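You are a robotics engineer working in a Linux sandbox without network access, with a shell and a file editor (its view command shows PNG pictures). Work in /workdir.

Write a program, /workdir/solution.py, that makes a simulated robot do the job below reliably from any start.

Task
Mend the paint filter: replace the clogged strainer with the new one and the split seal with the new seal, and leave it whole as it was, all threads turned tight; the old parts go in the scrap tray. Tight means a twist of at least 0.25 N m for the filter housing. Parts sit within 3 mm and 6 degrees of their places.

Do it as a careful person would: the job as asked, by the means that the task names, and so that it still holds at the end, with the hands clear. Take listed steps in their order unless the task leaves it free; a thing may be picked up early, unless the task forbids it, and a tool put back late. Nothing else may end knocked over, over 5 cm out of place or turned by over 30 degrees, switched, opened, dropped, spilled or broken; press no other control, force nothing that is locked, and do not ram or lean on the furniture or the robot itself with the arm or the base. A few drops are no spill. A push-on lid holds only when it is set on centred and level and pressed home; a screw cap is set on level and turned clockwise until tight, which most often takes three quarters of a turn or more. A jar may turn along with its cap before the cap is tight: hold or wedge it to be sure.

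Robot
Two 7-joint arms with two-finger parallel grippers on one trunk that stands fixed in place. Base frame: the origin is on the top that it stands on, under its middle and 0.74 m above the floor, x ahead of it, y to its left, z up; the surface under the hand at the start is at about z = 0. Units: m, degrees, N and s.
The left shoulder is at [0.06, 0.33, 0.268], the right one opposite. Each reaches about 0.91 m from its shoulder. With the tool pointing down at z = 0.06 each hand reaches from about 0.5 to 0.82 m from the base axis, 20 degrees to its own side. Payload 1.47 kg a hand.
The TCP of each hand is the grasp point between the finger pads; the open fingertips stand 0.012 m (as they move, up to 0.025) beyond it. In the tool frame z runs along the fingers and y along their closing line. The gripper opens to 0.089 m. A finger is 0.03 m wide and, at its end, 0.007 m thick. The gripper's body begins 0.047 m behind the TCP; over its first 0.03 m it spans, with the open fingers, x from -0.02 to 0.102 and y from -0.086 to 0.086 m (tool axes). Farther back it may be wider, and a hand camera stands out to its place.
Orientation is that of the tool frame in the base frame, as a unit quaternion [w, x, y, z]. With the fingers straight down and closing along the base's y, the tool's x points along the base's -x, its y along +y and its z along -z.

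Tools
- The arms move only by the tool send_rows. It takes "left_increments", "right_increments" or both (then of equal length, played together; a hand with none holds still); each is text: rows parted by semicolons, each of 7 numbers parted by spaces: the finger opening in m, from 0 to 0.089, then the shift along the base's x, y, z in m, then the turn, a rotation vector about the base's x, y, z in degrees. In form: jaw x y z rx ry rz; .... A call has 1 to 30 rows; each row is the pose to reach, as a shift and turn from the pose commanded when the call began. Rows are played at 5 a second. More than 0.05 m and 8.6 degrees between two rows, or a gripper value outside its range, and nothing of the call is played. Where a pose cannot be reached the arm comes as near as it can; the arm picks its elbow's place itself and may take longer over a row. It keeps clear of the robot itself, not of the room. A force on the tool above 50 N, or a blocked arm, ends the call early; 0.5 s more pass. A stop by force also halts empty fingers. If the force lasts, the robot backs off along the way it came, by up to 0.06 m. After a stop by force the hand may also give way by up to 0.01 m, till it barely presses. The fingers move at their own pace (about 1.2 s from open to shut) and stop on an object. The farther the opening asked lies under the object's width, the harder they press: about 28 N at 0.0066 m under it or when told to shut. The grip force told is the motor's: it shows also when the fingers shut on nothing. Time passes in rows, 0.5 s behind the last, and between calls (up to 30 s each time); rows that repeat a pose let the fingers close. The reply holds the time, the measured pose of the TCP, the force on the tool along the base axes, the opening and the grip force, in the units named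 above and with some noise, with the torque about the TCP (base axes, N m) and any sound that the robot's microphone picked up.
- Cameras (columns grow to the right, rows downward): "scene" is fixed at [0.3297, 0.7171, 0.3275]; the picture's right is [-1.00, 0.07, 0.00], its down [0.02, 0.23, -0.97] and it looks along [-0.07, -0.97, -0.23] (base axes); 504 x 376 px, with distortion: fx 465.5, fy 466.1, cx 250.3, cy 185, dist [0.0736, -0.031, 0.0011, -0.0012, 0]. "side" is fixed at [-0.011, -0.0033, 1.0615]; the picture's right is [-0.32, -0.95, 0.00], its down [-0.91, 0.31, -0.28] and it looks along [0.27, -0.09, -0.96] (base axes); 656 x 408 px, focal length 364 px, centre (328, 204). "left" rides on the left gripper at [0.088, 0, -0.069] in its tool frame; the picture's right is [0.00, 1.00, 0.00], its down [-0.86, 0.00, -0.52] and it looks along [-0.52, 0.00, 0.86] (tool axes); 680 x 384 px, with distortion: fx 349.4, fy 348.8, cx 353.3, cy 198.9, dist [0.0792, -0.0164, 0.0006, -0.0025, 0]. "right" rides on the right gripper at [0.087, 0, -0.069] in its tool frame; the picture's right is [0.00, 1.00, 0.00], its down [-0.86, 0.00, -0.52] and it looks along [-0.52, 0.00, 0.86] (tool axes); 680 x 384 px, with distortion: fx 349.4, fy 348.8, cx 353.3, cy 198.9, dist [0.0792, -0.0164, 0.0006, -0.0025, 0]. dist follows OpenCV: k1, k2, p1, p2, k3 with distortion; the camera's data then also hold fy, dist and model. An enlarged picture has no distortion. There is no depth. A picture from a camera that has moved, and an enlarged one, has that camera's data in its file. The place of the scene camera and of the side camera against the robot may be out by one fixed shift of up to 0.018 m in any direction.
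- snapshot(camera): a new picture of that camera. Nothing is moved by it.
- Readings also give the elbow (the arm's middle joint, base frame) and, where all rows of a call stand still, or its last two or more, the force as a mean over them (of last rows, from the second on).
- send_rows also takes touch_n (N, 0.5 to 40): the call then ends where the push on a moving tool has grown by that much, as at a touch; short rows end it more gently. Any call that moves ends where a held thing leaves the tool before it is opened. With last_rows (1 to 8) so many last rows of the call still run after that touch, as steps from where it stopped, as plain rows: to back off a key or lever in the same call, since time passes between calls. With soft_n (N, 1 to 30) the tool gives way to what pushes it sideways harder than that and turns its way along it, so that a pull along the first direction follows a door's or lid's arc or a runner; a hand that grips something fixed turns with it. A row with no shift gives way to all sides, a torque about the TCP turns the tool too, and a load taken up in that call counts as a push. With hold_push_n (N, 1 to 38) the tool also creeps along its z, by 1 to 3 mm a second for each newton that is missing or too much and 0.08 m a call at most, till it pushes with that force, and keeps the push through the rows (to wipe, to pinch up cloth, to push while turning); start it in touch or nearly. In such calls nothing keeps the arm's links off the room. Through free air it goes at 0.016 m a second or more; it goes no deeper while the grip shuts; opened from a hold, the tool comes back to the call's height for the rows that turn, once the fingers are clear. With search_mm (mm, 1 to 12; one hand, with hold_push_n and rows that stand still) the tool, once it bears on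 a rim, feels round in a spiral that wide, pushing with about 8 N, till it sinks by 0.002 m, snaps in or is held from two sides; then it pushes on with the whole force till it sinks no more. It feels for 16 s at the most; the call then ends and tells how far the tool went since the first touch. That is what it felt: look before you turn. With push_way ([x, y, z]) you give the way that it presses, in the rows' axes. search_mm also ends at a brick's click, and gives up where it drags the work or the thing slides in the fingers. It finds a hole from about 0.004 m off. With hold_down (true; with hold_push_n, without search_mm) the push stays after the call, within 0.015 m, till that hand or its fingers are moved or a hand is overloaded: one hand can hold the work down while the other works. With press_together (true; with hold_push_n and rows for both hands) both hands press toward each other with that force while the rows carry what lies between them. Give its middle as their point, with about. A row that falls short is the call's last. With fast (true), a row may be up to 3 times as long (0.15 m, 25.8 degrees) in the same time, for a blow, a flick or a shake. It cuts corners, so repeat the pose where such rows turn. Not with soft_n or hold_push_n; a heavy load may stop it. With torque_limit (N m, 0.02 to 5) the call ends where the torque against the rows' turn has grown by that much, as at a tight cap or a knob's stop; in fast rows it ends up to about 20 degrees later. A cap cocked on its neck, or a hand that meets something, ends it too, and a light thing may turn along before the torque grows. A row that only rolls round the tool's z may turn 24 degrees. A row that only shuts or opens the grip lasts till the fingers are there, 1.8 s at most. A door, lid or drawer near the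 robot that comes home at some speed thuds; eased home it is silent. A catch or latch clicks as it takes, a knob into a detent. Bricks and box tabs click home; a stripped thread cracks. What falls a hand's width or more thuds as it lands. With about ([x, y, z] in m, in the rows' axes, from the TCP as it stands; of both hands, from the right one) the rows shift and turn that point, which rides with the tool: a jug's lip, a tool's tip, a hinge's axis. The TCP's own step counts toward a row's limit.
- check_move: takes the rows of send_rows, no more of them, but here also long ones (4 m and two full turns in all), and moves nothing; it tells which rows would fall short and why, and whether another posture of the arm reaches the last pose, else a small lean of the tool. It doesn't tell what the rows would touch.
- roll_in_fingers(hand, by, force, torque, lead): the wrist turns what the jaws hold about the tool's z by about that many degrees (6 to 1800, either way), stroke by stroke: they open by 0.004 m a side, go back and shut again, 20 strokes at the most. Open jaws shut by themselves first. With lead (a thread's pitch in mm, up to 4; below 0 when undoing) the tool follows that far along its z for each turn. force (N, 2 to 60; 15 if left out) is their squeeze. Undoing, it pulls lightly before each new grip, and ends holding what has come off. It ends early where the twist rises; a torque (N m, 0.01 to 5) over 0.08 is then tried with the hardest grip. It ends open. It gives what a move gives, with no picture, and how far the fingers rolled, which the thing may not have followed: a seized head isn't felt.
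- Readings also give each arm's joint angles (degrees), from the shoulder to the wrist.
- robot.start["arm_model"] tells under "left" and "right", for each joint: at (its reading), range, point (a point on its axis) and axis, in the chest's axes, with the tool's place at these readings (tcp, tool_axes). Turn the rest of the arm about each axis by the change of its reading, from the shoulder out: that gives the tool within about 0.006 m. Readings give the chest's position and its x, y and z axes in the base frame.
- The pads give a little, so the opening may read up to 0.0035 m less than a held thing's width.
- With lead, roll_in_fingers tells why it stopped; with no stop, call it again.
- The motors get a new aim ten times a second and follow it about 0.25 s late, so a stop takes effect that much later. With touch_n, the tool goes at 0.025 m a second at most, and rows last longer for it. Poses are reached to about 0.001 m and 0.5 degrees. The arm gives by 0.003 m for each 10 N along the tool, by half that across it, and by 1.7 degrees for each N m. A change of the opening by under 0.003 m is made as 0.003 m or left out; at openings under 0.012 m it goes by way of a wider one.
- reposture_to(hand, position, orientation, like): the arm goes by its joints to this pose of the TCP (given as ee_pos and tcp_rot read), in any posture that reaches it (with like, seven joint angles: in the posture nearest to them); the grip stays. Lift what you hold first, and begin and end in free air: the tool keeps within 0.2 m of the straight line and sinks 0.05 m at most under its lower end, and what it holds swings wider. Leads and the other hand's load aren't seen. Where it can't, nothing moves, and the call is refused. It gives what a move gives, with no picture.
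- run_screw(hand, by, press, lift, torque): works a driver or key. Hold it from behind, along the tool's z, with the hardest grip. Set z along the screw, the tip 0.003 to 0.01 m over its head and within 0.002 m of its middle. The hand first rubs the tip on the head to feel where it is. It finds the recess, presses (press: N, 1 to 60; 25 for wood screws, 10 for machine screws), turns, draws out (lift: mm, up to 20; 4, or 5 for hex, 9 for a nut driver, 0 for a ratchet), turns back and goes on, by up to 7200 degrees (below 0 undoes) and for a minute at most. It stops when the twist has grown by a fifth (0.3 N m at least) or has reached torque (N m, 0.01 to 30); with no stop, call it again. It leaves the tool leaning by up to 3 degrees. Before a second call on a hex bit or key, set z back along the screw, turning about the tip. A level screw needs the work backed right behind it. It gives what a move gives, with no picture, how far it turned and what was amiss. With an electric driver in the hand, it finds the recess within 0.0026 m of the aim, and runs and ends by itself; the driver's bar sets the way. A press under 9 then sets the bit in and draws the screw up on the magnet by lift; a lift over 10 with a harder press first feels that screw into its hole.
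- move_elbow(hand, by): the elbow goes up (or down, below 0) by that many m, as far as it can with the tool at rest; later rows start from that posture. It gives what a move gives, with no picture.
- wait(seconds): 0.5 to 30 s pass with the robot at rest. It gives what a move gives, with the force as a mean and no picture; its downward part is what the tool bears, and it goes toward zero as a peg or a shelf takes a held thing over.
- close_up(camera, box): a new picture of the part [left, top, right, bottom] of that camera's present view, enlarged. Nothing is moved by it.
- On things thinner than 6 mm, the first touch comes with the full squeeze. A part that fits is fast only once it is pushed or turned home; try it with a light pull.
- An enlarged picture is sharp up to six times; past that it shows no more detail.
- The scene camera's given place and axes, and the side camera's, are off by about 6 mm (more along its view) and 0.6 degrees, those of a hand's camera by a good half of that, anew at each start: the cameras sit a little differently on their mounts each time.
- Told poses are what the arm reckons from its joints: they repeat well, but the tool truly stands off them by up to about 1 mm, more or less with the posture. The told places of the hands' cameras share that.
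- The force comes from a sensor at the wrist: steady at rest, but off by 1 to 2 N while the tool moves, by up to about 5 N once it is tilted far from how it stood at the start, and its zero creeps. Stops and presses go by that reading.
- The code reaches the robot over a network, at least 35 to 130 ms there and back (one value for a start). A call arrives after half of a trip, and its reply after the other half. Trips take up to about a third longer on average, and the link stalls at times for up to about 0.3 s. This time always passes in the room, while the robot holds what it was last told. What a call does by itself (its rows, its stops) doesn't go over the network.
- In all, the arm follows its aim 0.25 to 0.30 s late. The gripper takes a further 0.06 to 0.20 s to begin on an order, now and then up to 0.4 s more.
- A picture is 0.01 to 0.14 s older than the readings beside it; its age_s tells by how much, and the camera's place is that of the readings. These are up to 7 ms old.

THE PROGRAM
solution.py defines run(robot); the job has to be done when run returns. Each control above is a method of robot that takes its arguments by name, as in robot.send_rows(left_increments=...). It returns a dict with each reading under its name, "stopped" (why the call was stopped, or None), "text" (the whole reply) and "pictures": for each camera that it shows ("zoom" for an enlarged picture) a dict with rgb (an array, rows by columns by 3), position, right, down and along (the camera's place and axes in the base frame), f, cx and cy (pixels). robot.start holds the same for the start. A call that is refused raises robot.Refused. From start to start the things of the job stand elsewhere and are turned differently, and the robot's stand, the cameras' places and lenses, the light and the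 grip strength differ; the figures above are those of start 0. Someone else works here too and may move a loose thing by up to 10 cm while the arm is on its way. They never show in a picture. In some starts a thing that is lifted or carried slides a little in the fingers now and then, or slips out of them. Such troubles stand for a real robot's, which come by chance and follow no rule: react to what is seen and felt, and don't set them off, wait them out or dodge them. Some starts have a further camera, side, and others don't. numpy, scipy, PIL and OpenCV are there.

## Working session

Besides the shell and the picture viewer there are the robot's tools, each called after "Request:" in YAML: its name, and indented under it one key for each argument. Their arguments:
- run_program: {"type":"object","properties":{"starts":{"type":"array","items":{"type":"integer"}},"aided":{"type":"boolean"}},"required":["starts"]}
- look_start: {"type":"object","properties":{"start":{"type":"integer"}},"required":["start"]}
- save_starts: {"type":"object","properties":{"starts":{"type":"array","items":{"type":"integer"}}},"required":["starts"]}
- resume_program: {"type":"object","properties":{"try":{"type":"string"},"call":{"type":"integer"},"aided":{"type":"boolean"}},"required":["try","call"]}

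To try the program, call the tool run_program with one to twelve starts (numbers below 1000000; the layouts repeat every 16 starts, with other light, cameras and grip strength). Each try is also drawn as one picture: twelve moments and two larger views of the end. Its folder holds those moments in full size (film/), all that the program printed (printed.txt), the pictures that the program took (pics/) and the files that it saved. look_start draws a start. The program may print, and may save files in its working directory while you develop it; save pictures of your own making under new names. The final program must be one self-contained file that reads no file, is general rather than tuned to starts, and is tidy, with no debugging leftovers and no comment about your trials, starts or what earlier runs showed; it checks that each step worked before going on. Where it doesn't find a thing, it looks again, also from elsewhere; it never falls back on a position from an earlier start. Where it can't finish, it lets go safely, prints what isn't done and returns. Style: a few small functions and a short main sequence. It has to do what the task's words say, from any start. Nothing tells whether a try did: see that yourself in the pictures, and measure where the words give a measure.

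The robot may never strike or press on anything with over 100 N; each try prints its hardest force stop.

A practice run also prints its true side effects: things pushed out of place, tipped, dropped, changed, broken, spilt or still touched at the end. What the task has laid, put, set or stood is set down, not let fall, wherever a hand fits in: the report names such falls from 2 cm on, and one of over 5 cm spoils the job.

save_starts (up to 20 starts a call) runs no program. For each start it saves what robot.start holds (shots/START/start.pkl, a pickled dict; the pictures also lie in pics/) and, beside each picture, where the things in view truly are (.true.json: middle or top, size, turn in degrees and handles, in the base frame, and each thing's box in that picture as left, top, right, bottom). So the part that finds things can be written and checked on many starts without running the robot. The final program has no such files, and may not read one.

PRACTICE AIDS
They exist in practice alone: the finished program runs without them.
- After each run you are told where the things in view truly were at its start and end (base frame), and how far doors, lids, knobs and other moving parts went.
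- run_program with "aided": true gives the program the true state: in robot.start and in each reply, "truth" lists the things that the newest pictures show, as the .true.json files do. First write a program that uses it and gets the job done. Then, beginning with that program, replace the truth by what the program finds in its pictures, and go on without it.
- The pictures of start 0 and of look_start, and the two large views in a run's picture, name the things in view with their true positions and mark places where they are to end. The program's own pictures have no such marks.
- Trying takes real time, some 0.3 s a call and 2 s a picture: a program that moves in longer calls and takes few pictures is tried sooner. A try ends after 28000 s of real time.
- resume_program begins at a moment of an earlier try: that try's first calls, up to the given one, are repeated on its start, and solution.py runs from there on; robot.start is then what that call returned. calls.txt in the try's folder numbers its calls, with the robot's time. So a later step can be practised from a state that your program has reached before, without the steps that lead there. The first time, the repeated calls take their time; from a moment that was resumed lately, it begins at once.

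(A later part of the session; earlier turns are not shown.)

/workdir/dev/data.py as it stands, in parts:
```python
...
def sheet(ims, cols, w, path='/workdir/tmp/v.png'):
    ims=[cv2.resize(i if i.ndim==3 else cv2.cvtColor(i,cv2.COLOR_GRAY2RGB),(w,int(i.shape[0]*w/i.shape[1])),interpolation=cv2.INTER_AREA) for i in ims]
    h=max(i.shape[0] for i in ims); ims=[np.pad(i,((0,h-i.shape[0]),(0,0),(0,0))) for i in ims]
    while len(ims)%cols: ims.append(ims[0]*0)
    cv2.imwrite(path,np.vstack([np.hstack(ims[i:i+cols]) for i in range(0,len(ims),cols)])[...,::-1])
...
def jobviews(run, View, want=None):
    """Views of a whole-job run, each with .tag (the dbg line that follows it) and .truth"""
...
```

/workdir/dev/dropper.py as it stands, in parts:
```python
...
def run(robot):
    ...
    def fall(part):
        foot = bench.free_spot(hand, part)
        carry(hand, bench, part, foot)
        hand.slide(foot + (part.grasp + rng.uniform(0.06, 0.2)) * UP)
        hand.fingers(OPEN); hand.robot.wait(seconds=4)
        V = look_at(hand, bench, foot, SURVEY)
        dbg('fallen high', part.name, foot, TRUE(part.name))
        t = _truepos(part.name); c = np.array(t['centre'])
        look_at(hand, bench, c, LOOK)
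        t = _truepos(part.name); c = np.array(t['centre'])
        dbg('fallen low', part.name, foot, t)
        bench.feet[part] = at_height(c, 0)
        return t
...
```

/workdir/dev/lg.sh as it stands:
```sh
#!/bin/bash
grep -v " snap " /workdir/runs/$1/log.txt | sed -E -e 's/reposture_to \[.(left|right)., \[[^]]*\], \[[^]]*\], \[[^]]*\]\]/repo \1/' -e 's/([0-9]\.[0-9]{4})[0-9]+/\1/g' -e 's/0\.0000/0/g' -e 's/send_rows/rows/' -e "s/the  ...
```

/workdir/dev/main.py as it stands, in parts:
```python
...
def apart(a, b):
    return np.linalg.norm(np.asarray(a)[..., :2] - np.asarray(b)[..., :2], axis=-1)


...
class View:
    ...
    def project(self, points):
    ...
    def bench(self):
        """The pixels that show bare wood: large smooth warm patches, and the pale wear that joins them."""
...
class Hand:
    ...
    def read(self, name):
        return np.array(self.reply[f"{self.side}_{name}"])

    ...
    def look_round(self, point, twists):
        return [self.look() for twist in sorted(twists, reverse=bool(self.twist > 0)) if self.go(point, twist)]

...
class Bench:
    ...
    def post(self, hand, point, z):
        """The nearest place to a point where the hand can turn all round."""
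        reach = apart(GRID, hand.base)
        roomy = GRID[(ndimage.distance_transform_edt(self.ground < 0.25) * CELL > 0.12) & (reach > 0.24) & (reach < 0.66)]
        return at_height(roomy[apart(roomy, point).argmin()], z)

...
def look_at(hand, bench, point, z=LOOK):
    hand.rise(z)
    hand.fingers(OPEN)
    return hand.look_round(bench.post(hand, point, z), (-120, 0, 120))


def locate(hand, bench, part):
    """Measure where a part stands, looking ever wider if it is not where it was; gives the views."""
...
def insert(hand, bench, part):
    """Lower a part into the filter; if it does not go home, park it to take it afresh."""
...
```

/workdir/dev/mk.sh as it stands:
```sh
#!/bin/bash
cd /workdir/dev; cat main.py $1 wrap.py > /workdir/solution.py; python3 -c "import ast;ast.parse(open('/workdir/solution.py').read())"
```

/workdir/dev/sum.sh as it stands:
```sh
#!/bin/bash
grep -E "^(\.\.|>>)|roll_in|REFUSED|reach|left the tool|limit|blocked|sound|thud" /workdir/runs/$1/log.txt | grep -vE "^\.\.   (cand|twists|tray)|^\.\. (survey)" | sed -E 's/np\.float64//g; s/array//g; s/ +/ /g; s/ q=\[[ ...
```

```bash
cd /workdir; cat > /tmp/l.py <<'E'
import sys,time,types; sys.path.insert(0,'/workdir/dev')
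from data import *
import main; from main import *
main.dbg=lambda *a:None
ims=[]
for run in sorted(glob.glob('/workdir/runs/017_*')):
    run=run.split('/')[-1]
    V=jobviews(run,View,'fallen low'); seen=set()
    for v in V:
        if v.tag in seen: continue
        seen.add(v.tag)
        t=eval(v.tag[v.tag.index('{'):]); f=np.array([float(x) for x in v.tag.split('[')[1].split(']')[0].split()])
        print(run[-7:],t['name'].ljust(17),'dist',round(float(apart(f,t['centre'])),2),'tilt',t['tilt'],'z',t['centre'][2],'yaw',t['yaw'],{k:t[k] for k in t if k not in('name','centre','size','yaw','tilt','foot_top_z')})
        if t['name'] in sys.argv:
            for u in [u for u in V if u.tag==v.tag]:
                p=u.project(np.array(t['centre'])); h=int(sys.argv[1])
                im=cv2.getRectSubPix(u.rgb,(h,h),tuple(map(float,p))); im=cv2.resize(im,(200,200),interpolation=cv2.INTER_CUBIC); cv2.putText(im,str(t['tilt']),(2,14),0,0.5,(0,0,255),1); ims.append(im)
sheet(ims,9,200)
E
python3 /tmp/l.py 70 'filter retainer'
```

```text
start17 filter housing    dist 0.06 tilt 90 z 0.025 yaw 48.0 {}
start17 filter retainer   dist 0.11 tilt 90 z 0.014 yaw -46.0 {}
start17 clogged strainer  dist 0.06 tilt 90 z 0.013 yaw -93.0 {}
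start17 filter core       dist 0.0 tilt 0 z 0.048 yaw -19.0 {}
start17 filter core       dist 0.0 tilt 0 z 0.048 yaw -21.0 {}
start17 filter core       dist 0.0 tilt 0 z 0.048 yaw -34.0 {}
start17 split seal        dist 0.0 tilt 0 z 0.005 yaw -36.0 {}
start17 new strainer      dist 0.36 tilt 90 z -0.727 yaw -20.0 {}
start24 filter housing    dist 0.06 tilt 90 z 0.025 yaw 119.0 {}
start24 filter retainer   dist 0.0 tilt 180 z 0.011 yaw 68.0 {}
start24 clogged strainer  dist 0.07 tilt 90 z 0.013 yaw 141.0 {}
start24 filter core       dist 0.0 tilt 0 z 0.048 yaw -73.0 {}
start24 filter core       dist 0.0 tilt 0 z 0.048 yaw -81.0 {}
start24 filter core       dist 0.0 tilt 0 z 0.048 yaw -81.0 {}
start24 split seal        dist 0.0 tilt 0 z 0.005 yaw -29.0 {}
start24 new strainer      dist 0.09 tilt 90 z 0.013 yaw -149.0 {}
start25 filter housing    dist 0.1 tilt 90 z 0.025 yaw -47.0 {}
start25 filter retainer   dist 0.1 tilt 140 z 0.013 yaw -6.0 {}
start25 clogged strainer  dist 0.0 tilt 0 z 0.035 yaw -33.0 {}
start25 clogged strainer  dist 0.06 tilt 90 z 0.013 yaw 15.0 {}
start25 filter core       dist 0.05 tilt 90 z 0.008 yaw 36.0 {}
start25 split seal        dist 0.0 tilt 0 z 0.005 yaw -12.0 {}
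start25 new strainer      dist 0.11 tilt 90 z 0.013 yaw 139.0 {}
start27 filter housing    dist 0.08 tilt 90 z 0.025 yaw 17.0 {}
start27 filter retainer   dist 0.0 tilt 180 z 0.011 yaw -74.0 {}
start27 clogged strainer  dist 0.06 tilt 90 z 0.013 yaw 81.0 {}
start27 filter core       dist 0.0 tilt 0 z 0.048 yaw -41.0 {}
start27 split seal        dist 0.0 tilt 0 z 0.005 yaw -104.0 {}
start27 new strainer      dist 0.08 tilt 90 z 0.013 yaw 145.0 {}
start29 filter housing    dist 0.08 tilt 90 z 0.025 yaw 38.0 {}
start29 filter retainer   dist 0.06 tilt 90 z 0.014 yaw -49.0 {}
start29 clogged strainer  dist 0.07 tilt 90 z 0.013 yaw -104.0 {}
start29 filter core       dist 0.06 tilt 90 z 0.008 yaw 132.0 {}
start29 split seal        dist 0.01 tilt 0 z 0.005 yaw -8.0 {}
start29 new strainer      dist 0.06 tilt 90 z 0.013 yaw -3.0 {}
start31 filter housing    dist 0.09 tilt 90 z 0.025 yaw -51.0 {}
start31 filter retainer   dist 0.2 tilt 89 z 0.014 yaw -50.0 {}
start31 clogged strainer  dist 0.04 tilt 90 z 0.013 yaw 84.0 {}
start31 filter core       dist 0.06 tilt 90 z 0.008 yaw -11.0 {}
start31 split seal        dist 0.0 tilt 1 z 0.188 yaw 72.0 {}
start31 new strainer      dist 0.21 tilt 0 z 0.035 yaw -127.0 {}
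```

View /workdir/tmp/v.png

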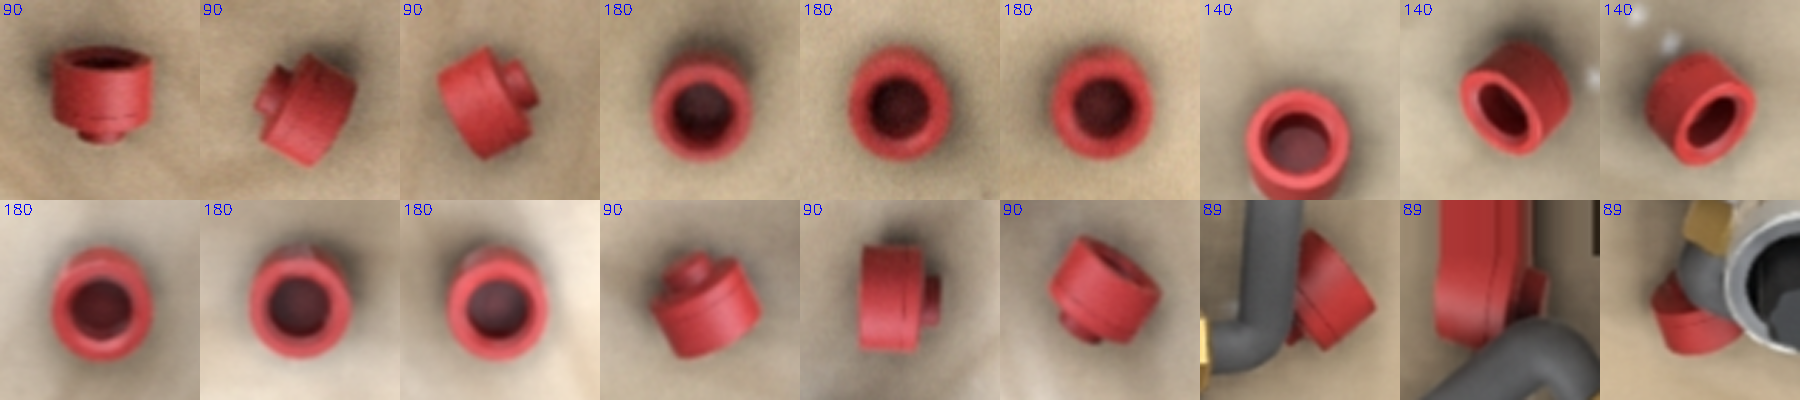

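```bash
cd /workdir; python3 /tmp/l.py 190 'filter housing' 'clogged strainer' 'split seal' >/dev/null; dev/sum.sh 017_start31 | tail -12; cat runs/017_start31/printed.txt
```

```text
.. fallen high split seal [ 0.36 -0.065 0. ] T[0.36, -0.066, 0.188]t1?
.. fallen low split seal [ 0.36 -0.065 0. ] {'name': 'split seal', 'centre': [0.36, -0.066, 0.188], 'size': [0.052, 0.052, 0.009], 'yaw': 72.0, 'tilt': 1, 'foot_top_z': [0.183, 0.192]}
.. locate new strainer guess [0.4324 0.1426 0. ] [0.4348 0.1398 0. ] 3 T[0.434, 0.14, 0.035]t0?
.. grasp new strainer True off [ 1. -0.2 -0.4] F [-0.2054 -0.669 -0.4002]
.. spot new strainer [0.645 0.125] 0.08
#221 t=477.5 send_rows ['0.08900 0.00000 0.00000 0.00000 0.00000 0.00000 0.00000 /3'] p=[0.6447, 0.1245, 0.1693] F=[0.4, -0.1, 0.3] Tz=0.02 gap=0.0883 g=0.0 heard: thud
#223 t=487.0 send_rows ['0.08900 0.00000 0.00000 0.25070 0.16150 -0.01315 -0.22862 /27'] p=[0.6444, 0.1253, 0.3749] F=[0.3, -0.2, 0.6] Tz=0.02 gap=0.0883 g=0.0 left hand out of reach, approached as far as the arm can: ro
#225 reposture_to {'hand': 'left', 'position': [0.6450000000000007, 0.12500000000000078, 0.42], 'like': [19.32246503059779, 43.184255708510435, 0.0, 22.92160627757095, -0.0018682400463740463, 110.30268334385522, -119.984
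#226 reposture_to {'hand': 'left', 'position': [0.6450000000000007, 0.12500000000000078, 0.42], 'like': [19.31564572446927, 43.19109836067225, 0.0, 22.910247376950185, -0.0012227120262392694, 110.30522634265233, 0.010236
#227 reposture_to {'hand': 'left', 'position': [0.6450000000000007, 0.12500000000000078, 0.42], 'like': [19.317478302346668, 43.18954138805155, 0.0, 22.908524477414954, -0.0013983302634982158, 110.31659049150291, 120.011
.. fallen high new strainer [0.645 0.125 0. ] T[0.434, 0.14, 0.035]t0?
.. fallen low new strainer [0.645 0.125 0. ] {'name': 'new strainer', 'centre': [0.434, 0.14, 0.035], 'size': [0.026, 0.026, 0.07], 'yaw': -127.0, 'tilt': 0, 'foot_top_z': [0.0, 0.07]}
```

View /workdir/tmp/v.png

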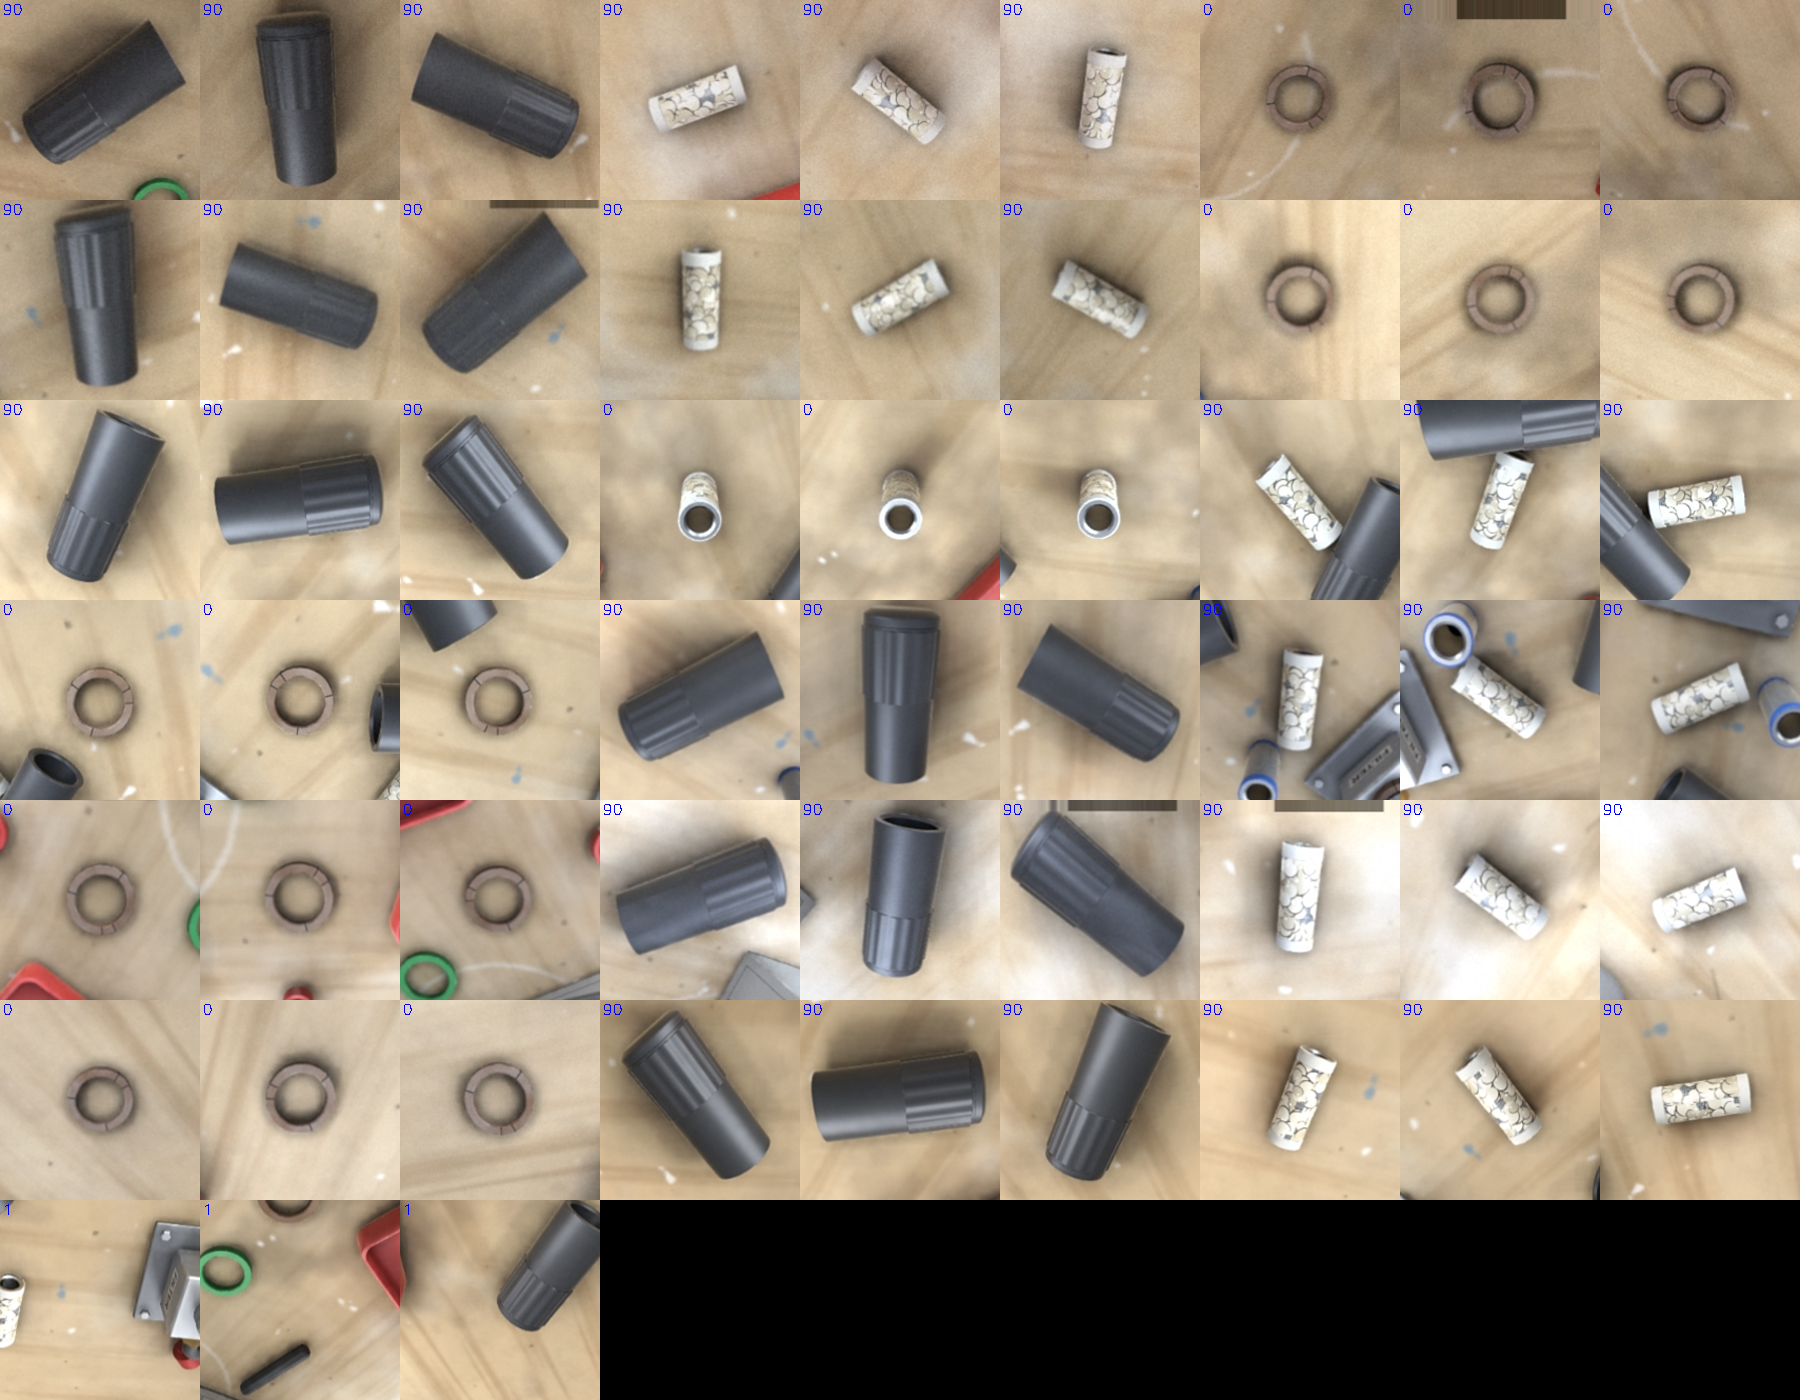

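```bash
cd /workdir; python3 - <<'E'
s=open('dev/main.py').read()
a='''    return hand.look_round(bench.post(hand, point, z), (-120, 0, 120))'''
assert a in s
s=s.replace("(reach > 0.24) & (reach < 0.66)]","(reach > 0.24) & (reach < 0.86 - 0.8 * z)]")
open('dev/main.py','w').write(s)
E
dev/mk.sh
```

```text
(no output)
```

Request:
run_program:
  starts: [32,33,34,36,38,39,43,44,45,46,47,37]
  aided: true

```text
start 32: the program ran to its end; ended at 857 s after 261 calls; force stops 0; side effects: none; picture: runs/018_start32/film.png
truly, at the start (base frame, m): new seal middle [0.158, -0.12, 0.005], turned -99.0 degrees; new strainer middle [0.338, -0.218, 0.035], turned -60.0 degrees; filter housing middle [0.25, -0.22, 0.117], turned -90.0 degrees; split seal middle [0.25, -0.22, 0.056], turned -90.0 degrees; scrap tray top [0.16, 0.12, 0.004], turned -90.0 degrees; leaflet middle [0.538, 0.039, 0.133], turned -93.0 degrees
truly, at the end (base frame, m): new seal middle [0.25, -0.22, 0.056], turned 7.0 degrees; new strainer middle [0.249, -0.22, 0.106], turned -178.0 degrees; filter retainer middle [0.25, -0.221, 0.152], turned -30.0 degrees; filter housing middle [0.25, -0.22, 0.117], turned -124.0 degrees; clogged strainer middle [0.166, 0.167, 0.039], turned -87.0 degrees; split seal middle [0.156, 0.085, 0.009], turned -107.0 degrees; scrap tray top [0.16, 0.12, 0.004], turned -90.0 degrees

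start 33: the program ran to its end; ended at 913 s after 271 calls; force stops 0; side effects: none; picture: runs/018_start33/film.png
truly, at the start (base frame, m): new seal middle [0.585, -0.059, 0.005], turned 26.0 degrees; new strainer middle [0.349, 0.003, 0.035], turned -29.0 degrees; filter housing middle [0.57, 0.05, 0.117], turned 0.0 degrees; split seal middle [0.57, 0.05, 0.056], turned 0.0 degrees; scrap tray top [0.23, -0.04, 0.004], turned 0.0 degrees; scrap tray middle [0.23, -0.04, 0.018], turned 0.0 degrees; leaflet middle [0.721, 0.194, 0.235], turned -36.0 degrees
truly, at the end (base frame, m): new seal middle [0.569, 0.05, 0.056], turned 13.0 degrees; new strainer middle [0.569, 0.05, 0.106], turned -50.0 degrees; filter retainer middle [0.57, 0.051, 0.152], turned 110.0 degrees; filter housing middle [0.57, 0.05, 0.117], turned 145.0 degrees; clogged strainer middle [0.182, -0.039, 0.039], turned -34.0 degrees; split seal middle [0.267, -0.044, 0.009], turned 78.0 degrees; scrap tray top [0.23, -0.04, 0.004], turned 0.0 degrees; leaflet middle [0.721, 0.194, 0.235], turned -36.0 degrees

start 34: the program ran to its end; ended at 869 s after 303 calls; force stops 0; side effects: none; picture: runs/018_start34/film.png
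truly, at the start (base frame, m): new seal middle [0.456, 0.297, 0.005], turned 96.0 degrees; new strainer middle [0.476, 0.183, 0.035], turned -28.0 degrees; filter housing middle [0.375, 0.092, 0.117], turned -135.0 degrees; split seal middle [0.375, 0.092, 0.056], turned -135.0 degrees; scrap tray top [0.551, 0.396, 0.004], turned -135.0 degrees; leaflet middle [0.701, 0.088, 0.133], turned -127.0 degrees
truly, at the end (base frame, m): new seal middle [0.374, 0.093, 0.056], turned 63.0 degrees; new strainer middle [0.375, 0.093, 0.106], turned 159.0 degrees; filter retainer middle [0.375, 0.093, 0.152], turned -175.0 degrees; filter housing middle [0.375, 0.092, 0.117], turned 69.0 degrees; clogged strainer middle [0.583, 0.427, 0.039], turned 81.0 degrees; split seal middle [0.527, 0.373, 0.009], turned 70.0 degrees; scrap tray top [0.551, 0.396, 0.004], turned -135.0 degrees

start 36: the program ran to its end; ended at 884 s after 314 calls; force stops 0; side effects: none; picture: runs/018_start36/film.png
truly, at the start (base frame, m): new seal middle [0.514, 0.173, 0.005], turned 148.0 degrees; new strainer middle [0.415, 0.195, 0.035], turned 124.0 degrees; filter housing middle [0.375, 0.092, 0.117], turned -135.0 degrees; split seal middle [0.375, 0.092, 0.056], turned -135.0 degrees; scrap tray top [0.38, 0.379, 0.004], turned -35.0 degrees; scrap tray middle [0.38, 0.379, 0.018], turned -35.0 degrees; leaflet middle [0.715, 0.08, 0.133], turned -120.0 degrees
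truly, at the end (base frame, m): new seal middle [0.375, 0.092, 0.056], turned 118.0 degrees; new strainer middle [0.374, 0.091, 0.106], turned -128.0 degrees; filter retainer middle [0.375, 0.091, 0.152], turned 119.0 degrees; filter housing middle [0.375, 0.092, 0.117], turned 139.0 degrees; clogged strainer middle [0.349, 0.405, 0.039], turned -80.0 degrees; split seal middle [0.409, 0.356, 0.009], turned 106.0 degrees; scrap tray top [0.38, 0.379, 0.004], turned -35.0 degrees

start 38: the program ran to its end; ended at 787 s after 257 calls; force stops 0; side effects: none; picture: runs/018_start38/film.png
truly, at the start (base frame, m): new seal middle [0.166, -0.197, 0.005], turned -152.0 degrees; new strainer middle [0.362, -0.073, 0.035], turned -121.0 degrees; filter housing middle [0.25, -0.22, 0.117], turned -90.0 degrees; split seal middle [0.25, -0.22, 0.056], turned -90.0 degrees; scrap tray top [0.16, 0.12, 0.004], turned -90.0 degrees; leaflet middle [0.533, -0.11, 0.133], turned -81.0 degrees
truly, at the end (base frame, m): new seal middle [0.251, -0.22, 0.056], turned -145.0 degrees; new strainer middle [0.249, -0.221, 0.106], turned 83.0 degrees; filter retainer middle [0.249, -0.219, 0.152], turned -160.0 degrees; filter housing middle [0.25, -0.22, 0.117], turned -75.0 degrees; clogged strainer middle [0.161, 0.166, 0.039], turned 112.0 degrees; split seal middle [0.161, 0.085, 0.009], turned 153.0 degrees; scrap tray top [0.16, 0.12, 0.004], turned -90.0 degrees; leaflet middle [0.533, -0.11, 0.133], turned -81.0 degrees

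start 39: the program ran to its end; ended at 754 s after 257 calls; force stops 0; side effects: none; picture: runs/018_start39/film.png
truly, at the start (base frame, m): new seal middle [0.37, 0.21, 0.005], turned -18.0 degrees; new strainer middle [0.466, 0.002, 0.035], turned 56.0 degrees; filter housing middle [0.375, 0.092, 0.117], turned -135.0 degrees; split seal middle [0.375, 0.092, 0.056], turned -135.0 degrees; scrap tray top [0.551, 0.396, 0.004], turned -135.0 degrees; scrap tray middle [0.551, 0.396, 0.018], turned -135.0 degrees
truly, at the end (base frame, m): new seal middle [0.374, 0.092, 0.056], turned -103.0 degrees; new strainer middle [0.374, 0.093, 0.106], turned 18.0 degrees; filter retainer middle [0.374, 0.093, 0.152], turned 147.0 degrees; filter housing middle [0.375, 0.092, 0.117], turned 128.0 degrees; clogged strainer middle [0.578, 0.425, 0.039], turned -98.0 degrees; split seal middle [0.529, 0.374, 0.009], turned 83.0 degrees; scrap tray top [0.551, 0.396, 0.004], turned -135.0 degrees

start 43: the program ran to its end; ended at 770 s after 258 calls; force stops 0; side effects: none; picture: runs/018_start43/film.png
truly, at the start (base frame, m): new seal middle [0.382, 0.05, 0.005], turned 55.0 degrees; new strainer middle [0.376, -0.23, 0.035], turned 21.0 degrees; filter housing middle [0.403, -0.12, 0.117], turned -45.0 degrees; split seal middle [0.403, -0.12, 0.056], turned -45.0 degrees; scrap tray top [0.214, -0.035, 0.004], turned -59.0 degrees; leaflet middle [0.465, 0.2, 0.133], turned -50.0 degrees
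truly, at the end (base frame, m): new seal middle [0.404, -0.12, 0.056], turned 112.0 degrees; new strainer middle [0.403, -0.121, 0.106], turned 29.0 degrees; filter housing middle [0.403, -0.12, 0.117], turned -6.0 degrees; clogged strainer middle [0.189, 0.003, 0.039], turned -91.0 degrees; split seal middle [0.228, -0.064, 0.009], turned 171.0 degrees; scrap tray top [0.214, -0.035, 0.004], turned -59.0 degrees

start 44: the program ran to its end; ended at 907 s after 297 calls; force stops 0; side effects: none; picture: runs/018_start44/film.png
truly, at the start (base frame, m): new seal middle [0.33, -0.036, 0.005], turned -1.0 degrees; new strainer middle [0.37, -0.148, 0.035], turned -133.0 degrees; filter housing middle [0.3, -0.17, 0.117], turned -90.0 degrees; split seal middle [0.3, -0.17, 0.056], turned -90.0 degrees; scrap tray top [0.154, 0.035, 0.004], turned -7.0 degrees; leaflet middle [0.517, 0.075, 0.133], turned -86.0 degrees
truly, at the end (base frame, m): new seal middle [0.299, -0.17, 0.056], turned -47.0 degrees; new strainer middle [0.299, -0.169, 0.106], turned 40.0 degrees; filter housing middle [0.3, -0.17, 0.117], turned 102.0 degrees; clogged strainer middle [0.112, 0.041, 0.039], turned 104.0 degrees; split seal middle [0.187, 0.03, 0.009], turned 84.0 degrees; scrap tray top [0.154, 0.035, 0.004], turned -7.0 degrees

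start 45: the program ran to its end; ended at 336 s after 115 calls; force stops 0; side effects: none; picture: runs/018_start45/film.png
truly, at the start (base frame, m): new seal middle [0.374, 0.039, 0.005], turned -134.0 degrees; new strainer middle [0.607, -0.044, 0.035], turned -73.0 degrees; filter housing middle [0.57, 0.05, 0.117], turned 0.0 degrees; split seal middle [0.57, 0.05, 0.056], turned 0.0 degrees; scrap tray top [0.385, -0.113, 0.004], turned -24.0 degrees; leaflet middle [0.488, 0.335, 0.133], turned -3.0 degrees; scrap tray middle [0.385, -0.113, 0.018], turned -24.0 degrees
truly, at the end (base frame, m): new seal middle [0.374, 0.039, 0.005], turned -134.0 degrees; new strainer middle [0.607, -0.044, 0.035], turned -73.0 degrees; filter housing middle [0.575, 0.08, 0.117], turned 79.0 degrees; split seal middle [0.57, 0.048, 0.056], turned -2.0 degrees; scrap tray top [0.385, -0.113, 0.004], turned -24.0 degrees; leaflet middle [0.488, 0.335, 0.133], turned -3.0 degrees; scrap tray middle [0.385, -0.113, 0.018], turned -24.0 degrees
Not done: the housing was not found

start 46: the program ran to its end; ended at 643 s after 253 calls; force stops 0; side effects: none; picture: runs/018_start46/film.png
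truly, at the start (base frame, m): new seal middle [0.556, 0.144, 0.005], turned -56.0 degrees; new strainer middle [0.335, -0.177, 0.035], turned -99.0 degrees; filter housing middle [0.52, 0.05, 0.117], turned 0.0 degrees; split seal middle [0.52, 0.05, 0.056], turned 0.0 degrees; scrap tray top [0.18, -0.04, 0.004], turned 0.0 degrees; leaflet middle [0.421, 0.341, 0.133], turned -1.0 degrees
truly, at the end (base frame, m): filter core middle [0.52, 0.05, 0.104], turned -3.0 degrees; new seal middle [0.521, 0.05, 0.056], turned 13.0 degrees; new strainer middle [0.411, -0.12, 0.013], turned 162.0 degrees; filter retainer middle [0.522, -0.128, 0.011], turned -3.0 degrees; filter housing middle [0.362, 0.158, 0.025], turned -110.0 degrees; clogged strainer middle [0.139, -0.042, 0.039], turned 34.0 degrees; split seal middle [0.212, -0.041, 0.009], turned 97.0 degrees; scrap tray top [0.18, -0.04, 0.004], turned 0.0 degrees; leaflet middle [0.421, 0.341, 0.133], turned -1.0 degrees; scrap tray middle [0.18, -0.04, 0.018], turned 0.0 degrees
Not done: the new strainer was not found

start 47: the program ran to its end; ended at 794 s after 258 calls; force stops 0; side effects: none; picture: runs/018_start47/film.png
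truly, at the start (base frame, m): new seal middle [0.339, 0.068, 0.005], turned 24.0 degrees; new strainer middle [0.434, 0.14, 0.035], turned -127.0 degrees; filter housing middle [0.47, 0.05, 0.117], turned 0.0 degrees; split seal middle [0.47, 0.05, 0.056], turned 0.0 degrees; scrap tray top [0.176, -0.072, 0.004], turned -18.0 degrees; leaflet middle [0.358, 0.327, 0.133], turned 5.0 degrees
truly, at the end (base frame, m): new seal middle [0.469, 0.051, 0.056], turned 53.0 degrees; new strainer middle [0.469, 0.049, 0.106], turned 107.0 degrees; filter housing middle [0.47, 0.05, 0.117], turned 24.0 degrees; clogged strainer middle [0.13, -0.057, 0.039], turned -96.0 degrees; split seal middle [0.205, -0.083, 0.009], turned 84.0 degrees; scrap tray top [0.176, -0.072, 0.004], turned -18.0 degrees; leaflet middle [0.358, 0.327, 0.133], turned 5.0 degrees

start 37: the program ran to its end; ended at 802 s after 257 calls; force stops 0; side effects: none; picture: runs/018_start37/film.png
truly, at the start (base frame, m): new seal middle [0.282, 0.211, 0.005], turned -27.0 degrees; new strainer middle [0.528, 0.148, 0.035], turned -92.0 degrees; filter housing middle [0.375, 0.092, 0.117], turned -135.0 degrees; split seal middle [0.375, 0.092, 0.056], turned -135.0 degrees; scrap tray top [0.424, 0.397, 0.004], turned -25.0 degrees; leaflet middle [0.645, 0.071, 0.133], turned -134.0 degrees
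truly, at the end (base frame, m): new seal middle [0.375, 0.093, 0.056], turned 154.0 degrees; new strainer middle [0.375, 0.092, 0.106], turned -28.0 degrees; filter housing middle [0.375, 0.092, 0.117], turned 44.0 degrees; clogged strainer middle [0.379, 0.42, 0.039], turned 98.0 degrees; split seal middle [0.454, 0.387, 0.009], turned 111.0 degrees; scrap tray top [0.424, 0.397, 0.004], turned -25.0 degrees; leaflet middle [0.645, 0.071, 0.133], turned -134.0 degrees
```

```bash
cd /workdir; cat > dev/odd.py <<'E'
import re,sys,glob
for run in sorted(glob.glob(f'/workdir/runs/{sys.argv[1]}*')):
    out=[]; t=0
    for l in open(run+'/log.txt'):
        m=re.match(r'#(\d+) t=([\d.]+)',l)
        if m: t=f'{float(m[2]):.0f}s#{m[1]}'
        if l.startswith('>>'): out.append(f'{t} {l[3:].strip()}')
        elif 'left the tool' in l or 'heard' in l or 'its limit' in l or 'blocked' in l:
            out.append(f"{t} {l.split()[2]} {re.search(r'p=.*?]',l)[0]} "+('LOST ' if 'left the tool' in l else '')+('LIMIT ' if 'its limit' in l else '')+('BLOCKED ' if 'blocked' in l else '')+(re.search(r'heard: \w+',l)[0] if 'heard' in l else ''))
        elif re.match(r'\.\. (grasp|let go) .* False',l) or l.startswith(('.. searched','.. tip','.. unsure')): out.append(t+' '+re.sub(r' +',' ',l[3:].strip().split(' F ')[0]))
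        elif m:=re.match(r'\.\. touch (.*) (\S+)$',l):
            try:
                if abs(float(m[2]))>2: out.append(f'{t} touch {m[1]} {m[2]}')
            except: out.append(t+' '+re.sub(r' +',' ',l[3:].strip()))
        elif m:=re.match(r'\.\. tight (\S+) (\S+)',l):
            if not 1000<float(m[1])<1300 or m[2]!='True': out.append(l[3:].strip())
        elif re.match(r'\.\. locate.*None',l): out.append(t+' '+re.sub(r' +',' ',l[3:].strip()))
    print(run.split('/')[-1], '; '.join(out)[:int(sys.argv[2]) if len(sys.argv)>2 else 900])
E
python3 dev/odd.py 018
```

```text
018_start32 307s#68 touch housing 5.4; 523s#158 MOVED new seal [0.158, -0.121, 0.204] -> [0.249, -0.22, 0.204] yaw -99.0->7.0; 582s#181 touch core 10.5; 600s#182 searched core [-1.45 -0.35 -0.8 ]; 601s#183 touch core [-0.95 0.15 -0.8 ]; 642s#203 MOVED new strainer [0.337, -0.218, 0.235] -> [0.249, -0.22, 0.234] yaw -60.0->-177.0
018_start33 352s#73 touch housing 6.5; 576s#165 MOVED new seal [0.583, -0.059, 0.204] -> [0.565, 0.03, 0.204] yaw 25.0->11.0; 679s#210 MOVED new strainer [0.348, 0.002, 0.235] -> [0.565, 0.028, 0.235] yaw -30.0->-52.0
018_start34 432s#155 MOVED new seal [0.456, 0.296, 0.203] -> [0.372, 0.093, 0.203] yaw 95.0->63.0; 478s#175 send_rows p=[0.2895, -0.0904, 0.2606] LOST heard: thud; 480s#176 let go core False [ 0.2895 -0.0904 0. ]; 563s#215 MOVED new strainer [0.476, 0.184, 0.232] -> [0.374, 0.093, 0.231] yaw -30.0->-18.0; 580s#219 touch new strainer 3.9; 597s#220 searched new strainer [ 1.8 -2.1 3.3]; 598s#221 touch new strainer [ 1.8 -2.5 3.4]; 616s#226 touch new strainer 3.2
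018_start36 387s#150 touch clogged strainer 2.5; 530s#214 MOVED new seal [0.514, 0.174, 0.209] -> [0.375, 0.091, 0.209] yaw 146.0->118.0; 632s#257 MOVED new strainer [0.415, 0.195, 0.236] -> [0.373, 0.092, 0.235] yaw 124.0->-128.0
018_start37 438s#154 MOVED new seal [0.281, 0.211, 0.204] -> [0.374, 0.093, 0.205] yaw -27.0->154.0; 496s#177 touch core 11.1; 514s#178 searched core [-0.5 -2.45 -0.3 ]; 515s#179 touch core [-1.2 -1.75 -0.3 ]; 560s#200 MOVED new strainer [0.528, 0.148, 0.234] -> [0.375, 0.092, 0.234] yaw -92.0->-28.0
018_start38 448s#156 MOVED new seal [0.166, -0.196, 0.204] -> [0.251, -0.219, 0.204] yaw -152.0->-145.0; 558s#200 MOVED new strainer [0.36, -0.071, 0.236] -> [0.25, -0.221, 0.236] yaw -120.0->82.0
018_start39 432s#156 MOVED new seal [0.369, 0.209, 0.205] -> [0.373, 0.092, 0.204] yaw -17.0->-103.0; 533s#200 MOVED new strainer [0.465, 0.003, 0.234] -> [0.373, 0.094, 0.234] yaw 56.0->18.0
018_start43 426s#156 MOVED new seal [0.382, 0.051, 0.205] -> [0.403, -0.119, 0.205] yaw 54.0->113.0; 436s#158 touch new seal 6.9; 454s#159 searched new seal [ 1.75 -1.5 -1. ]; 455s#160 touch new seal [ 1.65 -1.9 -1.1 ]; 548s#201 MOVED new strainer [0.376, -0.23, 0.234] -> [0.403, -0.121, 0.234] yaw 22.0->29.0
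018_start44 279s#66 touch housing 4.3; 493s#153 MOVED new seal [0.33, -0.036, 0.005] -> [0.301, 0.032, 0.005] yaw -1.0->-5.0; 498s#155 grasp new seal False off [-0. -0.3 0.8]; 683s#240 MOVED new strainer [0.37, -0.148, 0.234] -> [0.298, -0.17, 0.235] yaw -133.0->40.0
018_start45 260s#63 let go housing False [0.5711 0.0501 0.06 ]; 271s#71 locate housing guess [0.5711 0.0501 0. ] None 3 T[0.575, 0.08, 0.117]t25; 290s#82 locate housing guess [0.5711 0.0501 0. ] None 3 T[0.575, 0.08, 0.117]t25; 303s#92 locate housing guess [0.5711 0.0501 0. ] None 3 T[0.575, 0.08, 0.117]t25; 321s#103 locate housing guess [0.5711 0.0501 0. ] None 3 T[0.575, 0.08, 0.117]t25; 334s#113 locate housing guess [0.5711 0.0501 0. ] None 3 T[0.575, 0.08, 0.117]t25; 334s#113 Not done: the housing was not found
018_start46 457s#156 MOVED new seal [0.556, 0.144, 0.205] -> [0.521, 0.05, 0.204] yaw -57.0->13.0; 558s#199 reposture_to p=[0.4855, -0.018, 0.2643] LOST heard: thud; 560s#200 MOVED new strainer [0.453, -0.133, 0.017] -> [0.411, -0.12, 0.013] yaw -18.0->162.0; 563s#201 let go new strainer False [0.5209 0.0509 0.071 ]; 577s#209 locate new strainer guess [0.5209 0.0509 0. ] None 3 T[0.411, -0.12, 0.013]t90; 595s#220 locate new strainer guess [0.5209 0.0509 0. ] None 3 T[0.411, -0.12, 0.013]t90; 609s#230 locate new strainer guess [0.5209 0.0509 0. ] None 3 T[0.411, -0.12, 0.013]t90; 628s#241 locate new strainer guess [0.5209 0.0509 0. ] None 3 T[0.411, -0.12, 0.013]t90; 642s#251 locate new strainer guess [0.5209 0.0509 0. ] None 3 T[0.411, -0.12, 0.013]t90; 642s#251 Not done: the new strainer was not found
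018_start47 256s#68 touch housing 2.5; 467s#157 MOVED new seal [0.338, 0.069, 0.203] -> [0.469, 0.051, 0.203] yaw 25.0->53.0; 568s#201 MOVED new strainer [0.433, 0.141, 0.234] -> [0.469, 0.049, 0.235] yaw -126.0->106.0
```

```bash
cd /workdir; dev/lg.sh 018_start45 | sed -n '/grasp housing/,/let go housing/p' | cut -c1-330; dev/lg.sh 018_start46 | grep -B6 -A3 "left the tool" | cut -c1-400;  dev/lg.sh 018_start34 | grep -B6 -A3 "left the tool" | cut -c1-300; cat > /tmp/m.py <<'E'
import sys; sys.path.insert(0,'/workdir/dev')
from data import *
import main; from main import *
ims=[v.rgb for v in jobviews('018_start45',View,'locate housing')[:3]]+[v.rgb for v in jobviews('018_start46',View,'locate new strainer')[6:9]]
sheet(ims,3,660)
E
python3 /tmp/m.py
```

```text
.. grasp housing True off [-1.   0.7  0. ] F [ 0.6203 -2.533  -0.0952]
#57 t=153.5 roll_in_fingers ['left', -900, np.float64(-1.5), 30] p=[0.5697, 0.0504, 0.1531] F=[0.0, 0.1, 0.0] Tz=-0.01 gap=0.0739 g=0.1 q=[39, 25, -12, 97, 6, 58, 156] fingers rolled: -781.0 | strokes: 6
#58 t=208.0 roll_in_fingers ['left', -900, np.float64(-1.5), 30] p=[0.5702, 0.0498, 0.1539] F=[0.1, 0.0, 0.0] Tz=0.0 gap=0.0723 g=0.1 q=[14, 25, 17, 98, -8, 57, -27] fingers rolled: -387.0 | strokes: 5 | it turns too hard, or the strokes slip, at about 0.79 N m
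#59 t=250.6 roll_in_fingers ['left', -900, np.float64(-1.5), 30] p=[0.5691, 0.0427, 0.1547] F=[-0.3, 0.2, -0.1] Tz=0.0 gap=0.0 g=21.0 q=[30, 25, -1, 96, 1, 59, 89] fingers rolled: -206.0 | strokes: 5 | the grip shut on nothing
#60 t=251.8 rows ['0 0 0 0 0 0 0 /3'] p=[0.5691, 0.0427, 0.1547] F=[-0.3, 0.2, -0.1] Tz=0.01 gap=0.0 g=20.7 q=[30, 25, -1, 96, 1, 59, 89] 
#61 t=254.0 rows ['0 0 0 0.0120 0.9235 0.0082 -0.0032 /8', 10] p=[0.5692, 0.0427, 0.1668] F=[-0.2, 0.1, 0.0] Tz=0.0 gap=0.0 g=21.2 q=[30, 25, -1, 94, 1, 61, 89] 
..   spot housing [0.275 0.12 ] 0.1026
#62 t=257.4 rows ['0 0 0 0.1232 0.2556 0.0164 -0.0032 /14'] p=[0.5687, 0.0425, 0.2898] F=[-0.2, 0.2, -0.1] Tz=0.0 gap=0.0 g=21.0 q=[31, 22, -1, 78, 0, 80, 90] 
#63 t=259.6 rows ['0.0660 0 0 0 0 0 0 /3'] p=[0.5687, 0.0425, 0.2896] F=[-0.2, 0.2, 0.0] Tz=0.0 gap=0.0656 g=0.0 q=[31, 22, -1, 78, 0, 80, 90] 
.. let go housing False [0.5711 0.0501 0.06  ]
#195 t=547.8 rows ['0.0420 0.0002 -0.0005 -0.0097 0.1145 -0.0013 -0.0830 /3', 6] p=[0.336, -0.1749, 0.0718] F=[-0.5, 1.0, -1.1] Tz=-0.01 gap=0.0415 g=0.0 q=[60, 31, 1, 102, -1, 47, -120] 
#196 t=549.5 rows ['0.0420 0.0002 -0.0005 -0.0078 0 0 -0.0830 /5', 6] p=[0.3362, -0.1754, 0.0644] F=[-0.5, 1.4, -0.2] Tz=-0.01 gap=0.0415 g=0.0 q=[60, 32, 1, 102, -1, 46, -120] 
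#197 t=551.3 rows ['0 0 0 0 0 0 0 /3'] p=[0.3363, -0.1755, 0.0646] F=[-0.4, 1.5, -0.3] Tz=-0.01 gap=0.0261 g=28.0 q=[60, 32, 1, 102, -1, 46, -120] 
.. grasp new strainer True off [ 0.1 -0.1  0.6] F [0.4448 1.4879 0.297 ]
#198 t=556.2 rows ['0 0 0 0.1994 0.1145 -0.0013 0.3752 /21'] p=[0.3361, -0.1759, 0.2637] F=[-0.3, 1.0, -0.8] Tz=-0.01 gap=0.0261 g=27.8 q=[60, 20, 2, 84, -1, 76, -119] 
..   twists new strainer [(-40, 0.221), (10, 0.227), (140, 0.228)]
#199 t=558.2 repo left p=[0.4855, -0.018, 0.2643] F=[1.2, 2.4, -3.3] Tz=-0.02 gap=0.0 g=23.4 q=[40, 15, -1, 93, 0, 73, -63] heard: thud | stopped (left hand): the held thing left the tool; the commanded pose is now the measured one
#200 t=560.5 repo left p=[0.5204, 0.0511, 0.2637] F=[-0.2, 1.3, -0.7] Tz=-0.02 gap=0.0 g=22.9 q=[31, 12, 0, 96, 0, 72, 10] 
>> MOVED new strainer [0.453, -0.133, 0.017] -> [0.411, -0.12, 0.013] yaw -18.0->162.0
#201 t=562.6 rows ['0.0420 0 0 0 0 0 0 /3'] p=[0.5204, 0.0509, 0.2635] F=[-0.2, 1.3, -0.7] Tz=-0.02 gap=0.0415 g=0.0 q=[31, 12, 0, 96, 0, 72, 10] 
#170 t=463.5 repo left p=[0.2893, -0.0901, 0.2198] F=[0.1, 0.0, 0.0] Tz=-0.01 gap=0.0888 g=0.0 q=[45, 2, 16, 116, -1, 62, -119] 
#171 t=465.0 rows ['0.0320 0.0002 -0.0002 0.0002 0.1159 0.1132 -0.2178 /2'] p=[0.2895, -0.0901, 0.22] F=[-0.1, -0.2, -0.3] Tz=0.01 gap=0.0321 g=0.1 q=[45, 2, 16, 116, -1, 62, -120] 
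#172 t=470.8 rows ['0.0320 0 -0.0002 -0.1220 0.1159 0.1132 0.0112 /26', 6] p=[0.2897, -0.0905, 0.098] F=[0.3, 0.1, 0.0] Tz=-0.01 gap=0.0321 g=0.1 q=[45, 13, 16, 125, -5, 43, -117] 
#173 t=472.6 rows ['0.0320 -0.0002 0.0002 -0.0080 -0.0054 -0.4583 0.0112 /6', 6] p=[0.2898, -0.0904, 0.09] F=[0.1, 0.2, 0.1] Tz=0.0 gap=0.0316 g=0.1 q=[46, 14, 16, 125, -6, 42, -115] 
#174 t=474.4 rows ['0 0 0 0 0 0 0 /3'] p=[0.2898, -0.0904, 0.0901] F=[0.1, 0.1, 0.3] Tz=0.0 gap=0.0159 g=27.8 q=[46, 14, 16, 125, -6, 42, -115] 
.. grasp core True off [ 0.3 -0.1  0.1] F [-0.0987  0.1042 -0.299 ]
#175 t=478.3 rows ['0 0 0 0.1999 -0.3410 0.2332 0.0112 /21'] p=[0.2895, -0.0904, 0.2606] F=[0.2, 0.1, 0.3] Tz=-0.01 gap=0.0 g=22.5 q=[43, 0, 18, 111, 0, 68, -120] heard: thud | stopped in row 18 (left hand): the held thing left the tool; the commanded pose is now the measured one
#176 t=480.1 rows ['0.0320 0 0 0 0 0 0 /3'] p=[0.2895, -0.0904, 0.2602] F=[-0.1, -0.1, 0.2] Tz=-0.01 gap=0.0321 g=0.0 q=[43, 1, 18, 111, 0, 68, -120] 
.. let go core False [ 0.2895 -0.0904  0.    ]
#177 t=482.1 rows ['0.0890 0 0 0 0 0 0 /3'] p=[0.2895, -0.0904, 0.2601] F=[0.1, -0.1, 0.1] Tz=-0.01 gap=0.0888 g=0.0 q=[43, 1, 18, 111, 0, 68, -120] 
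```

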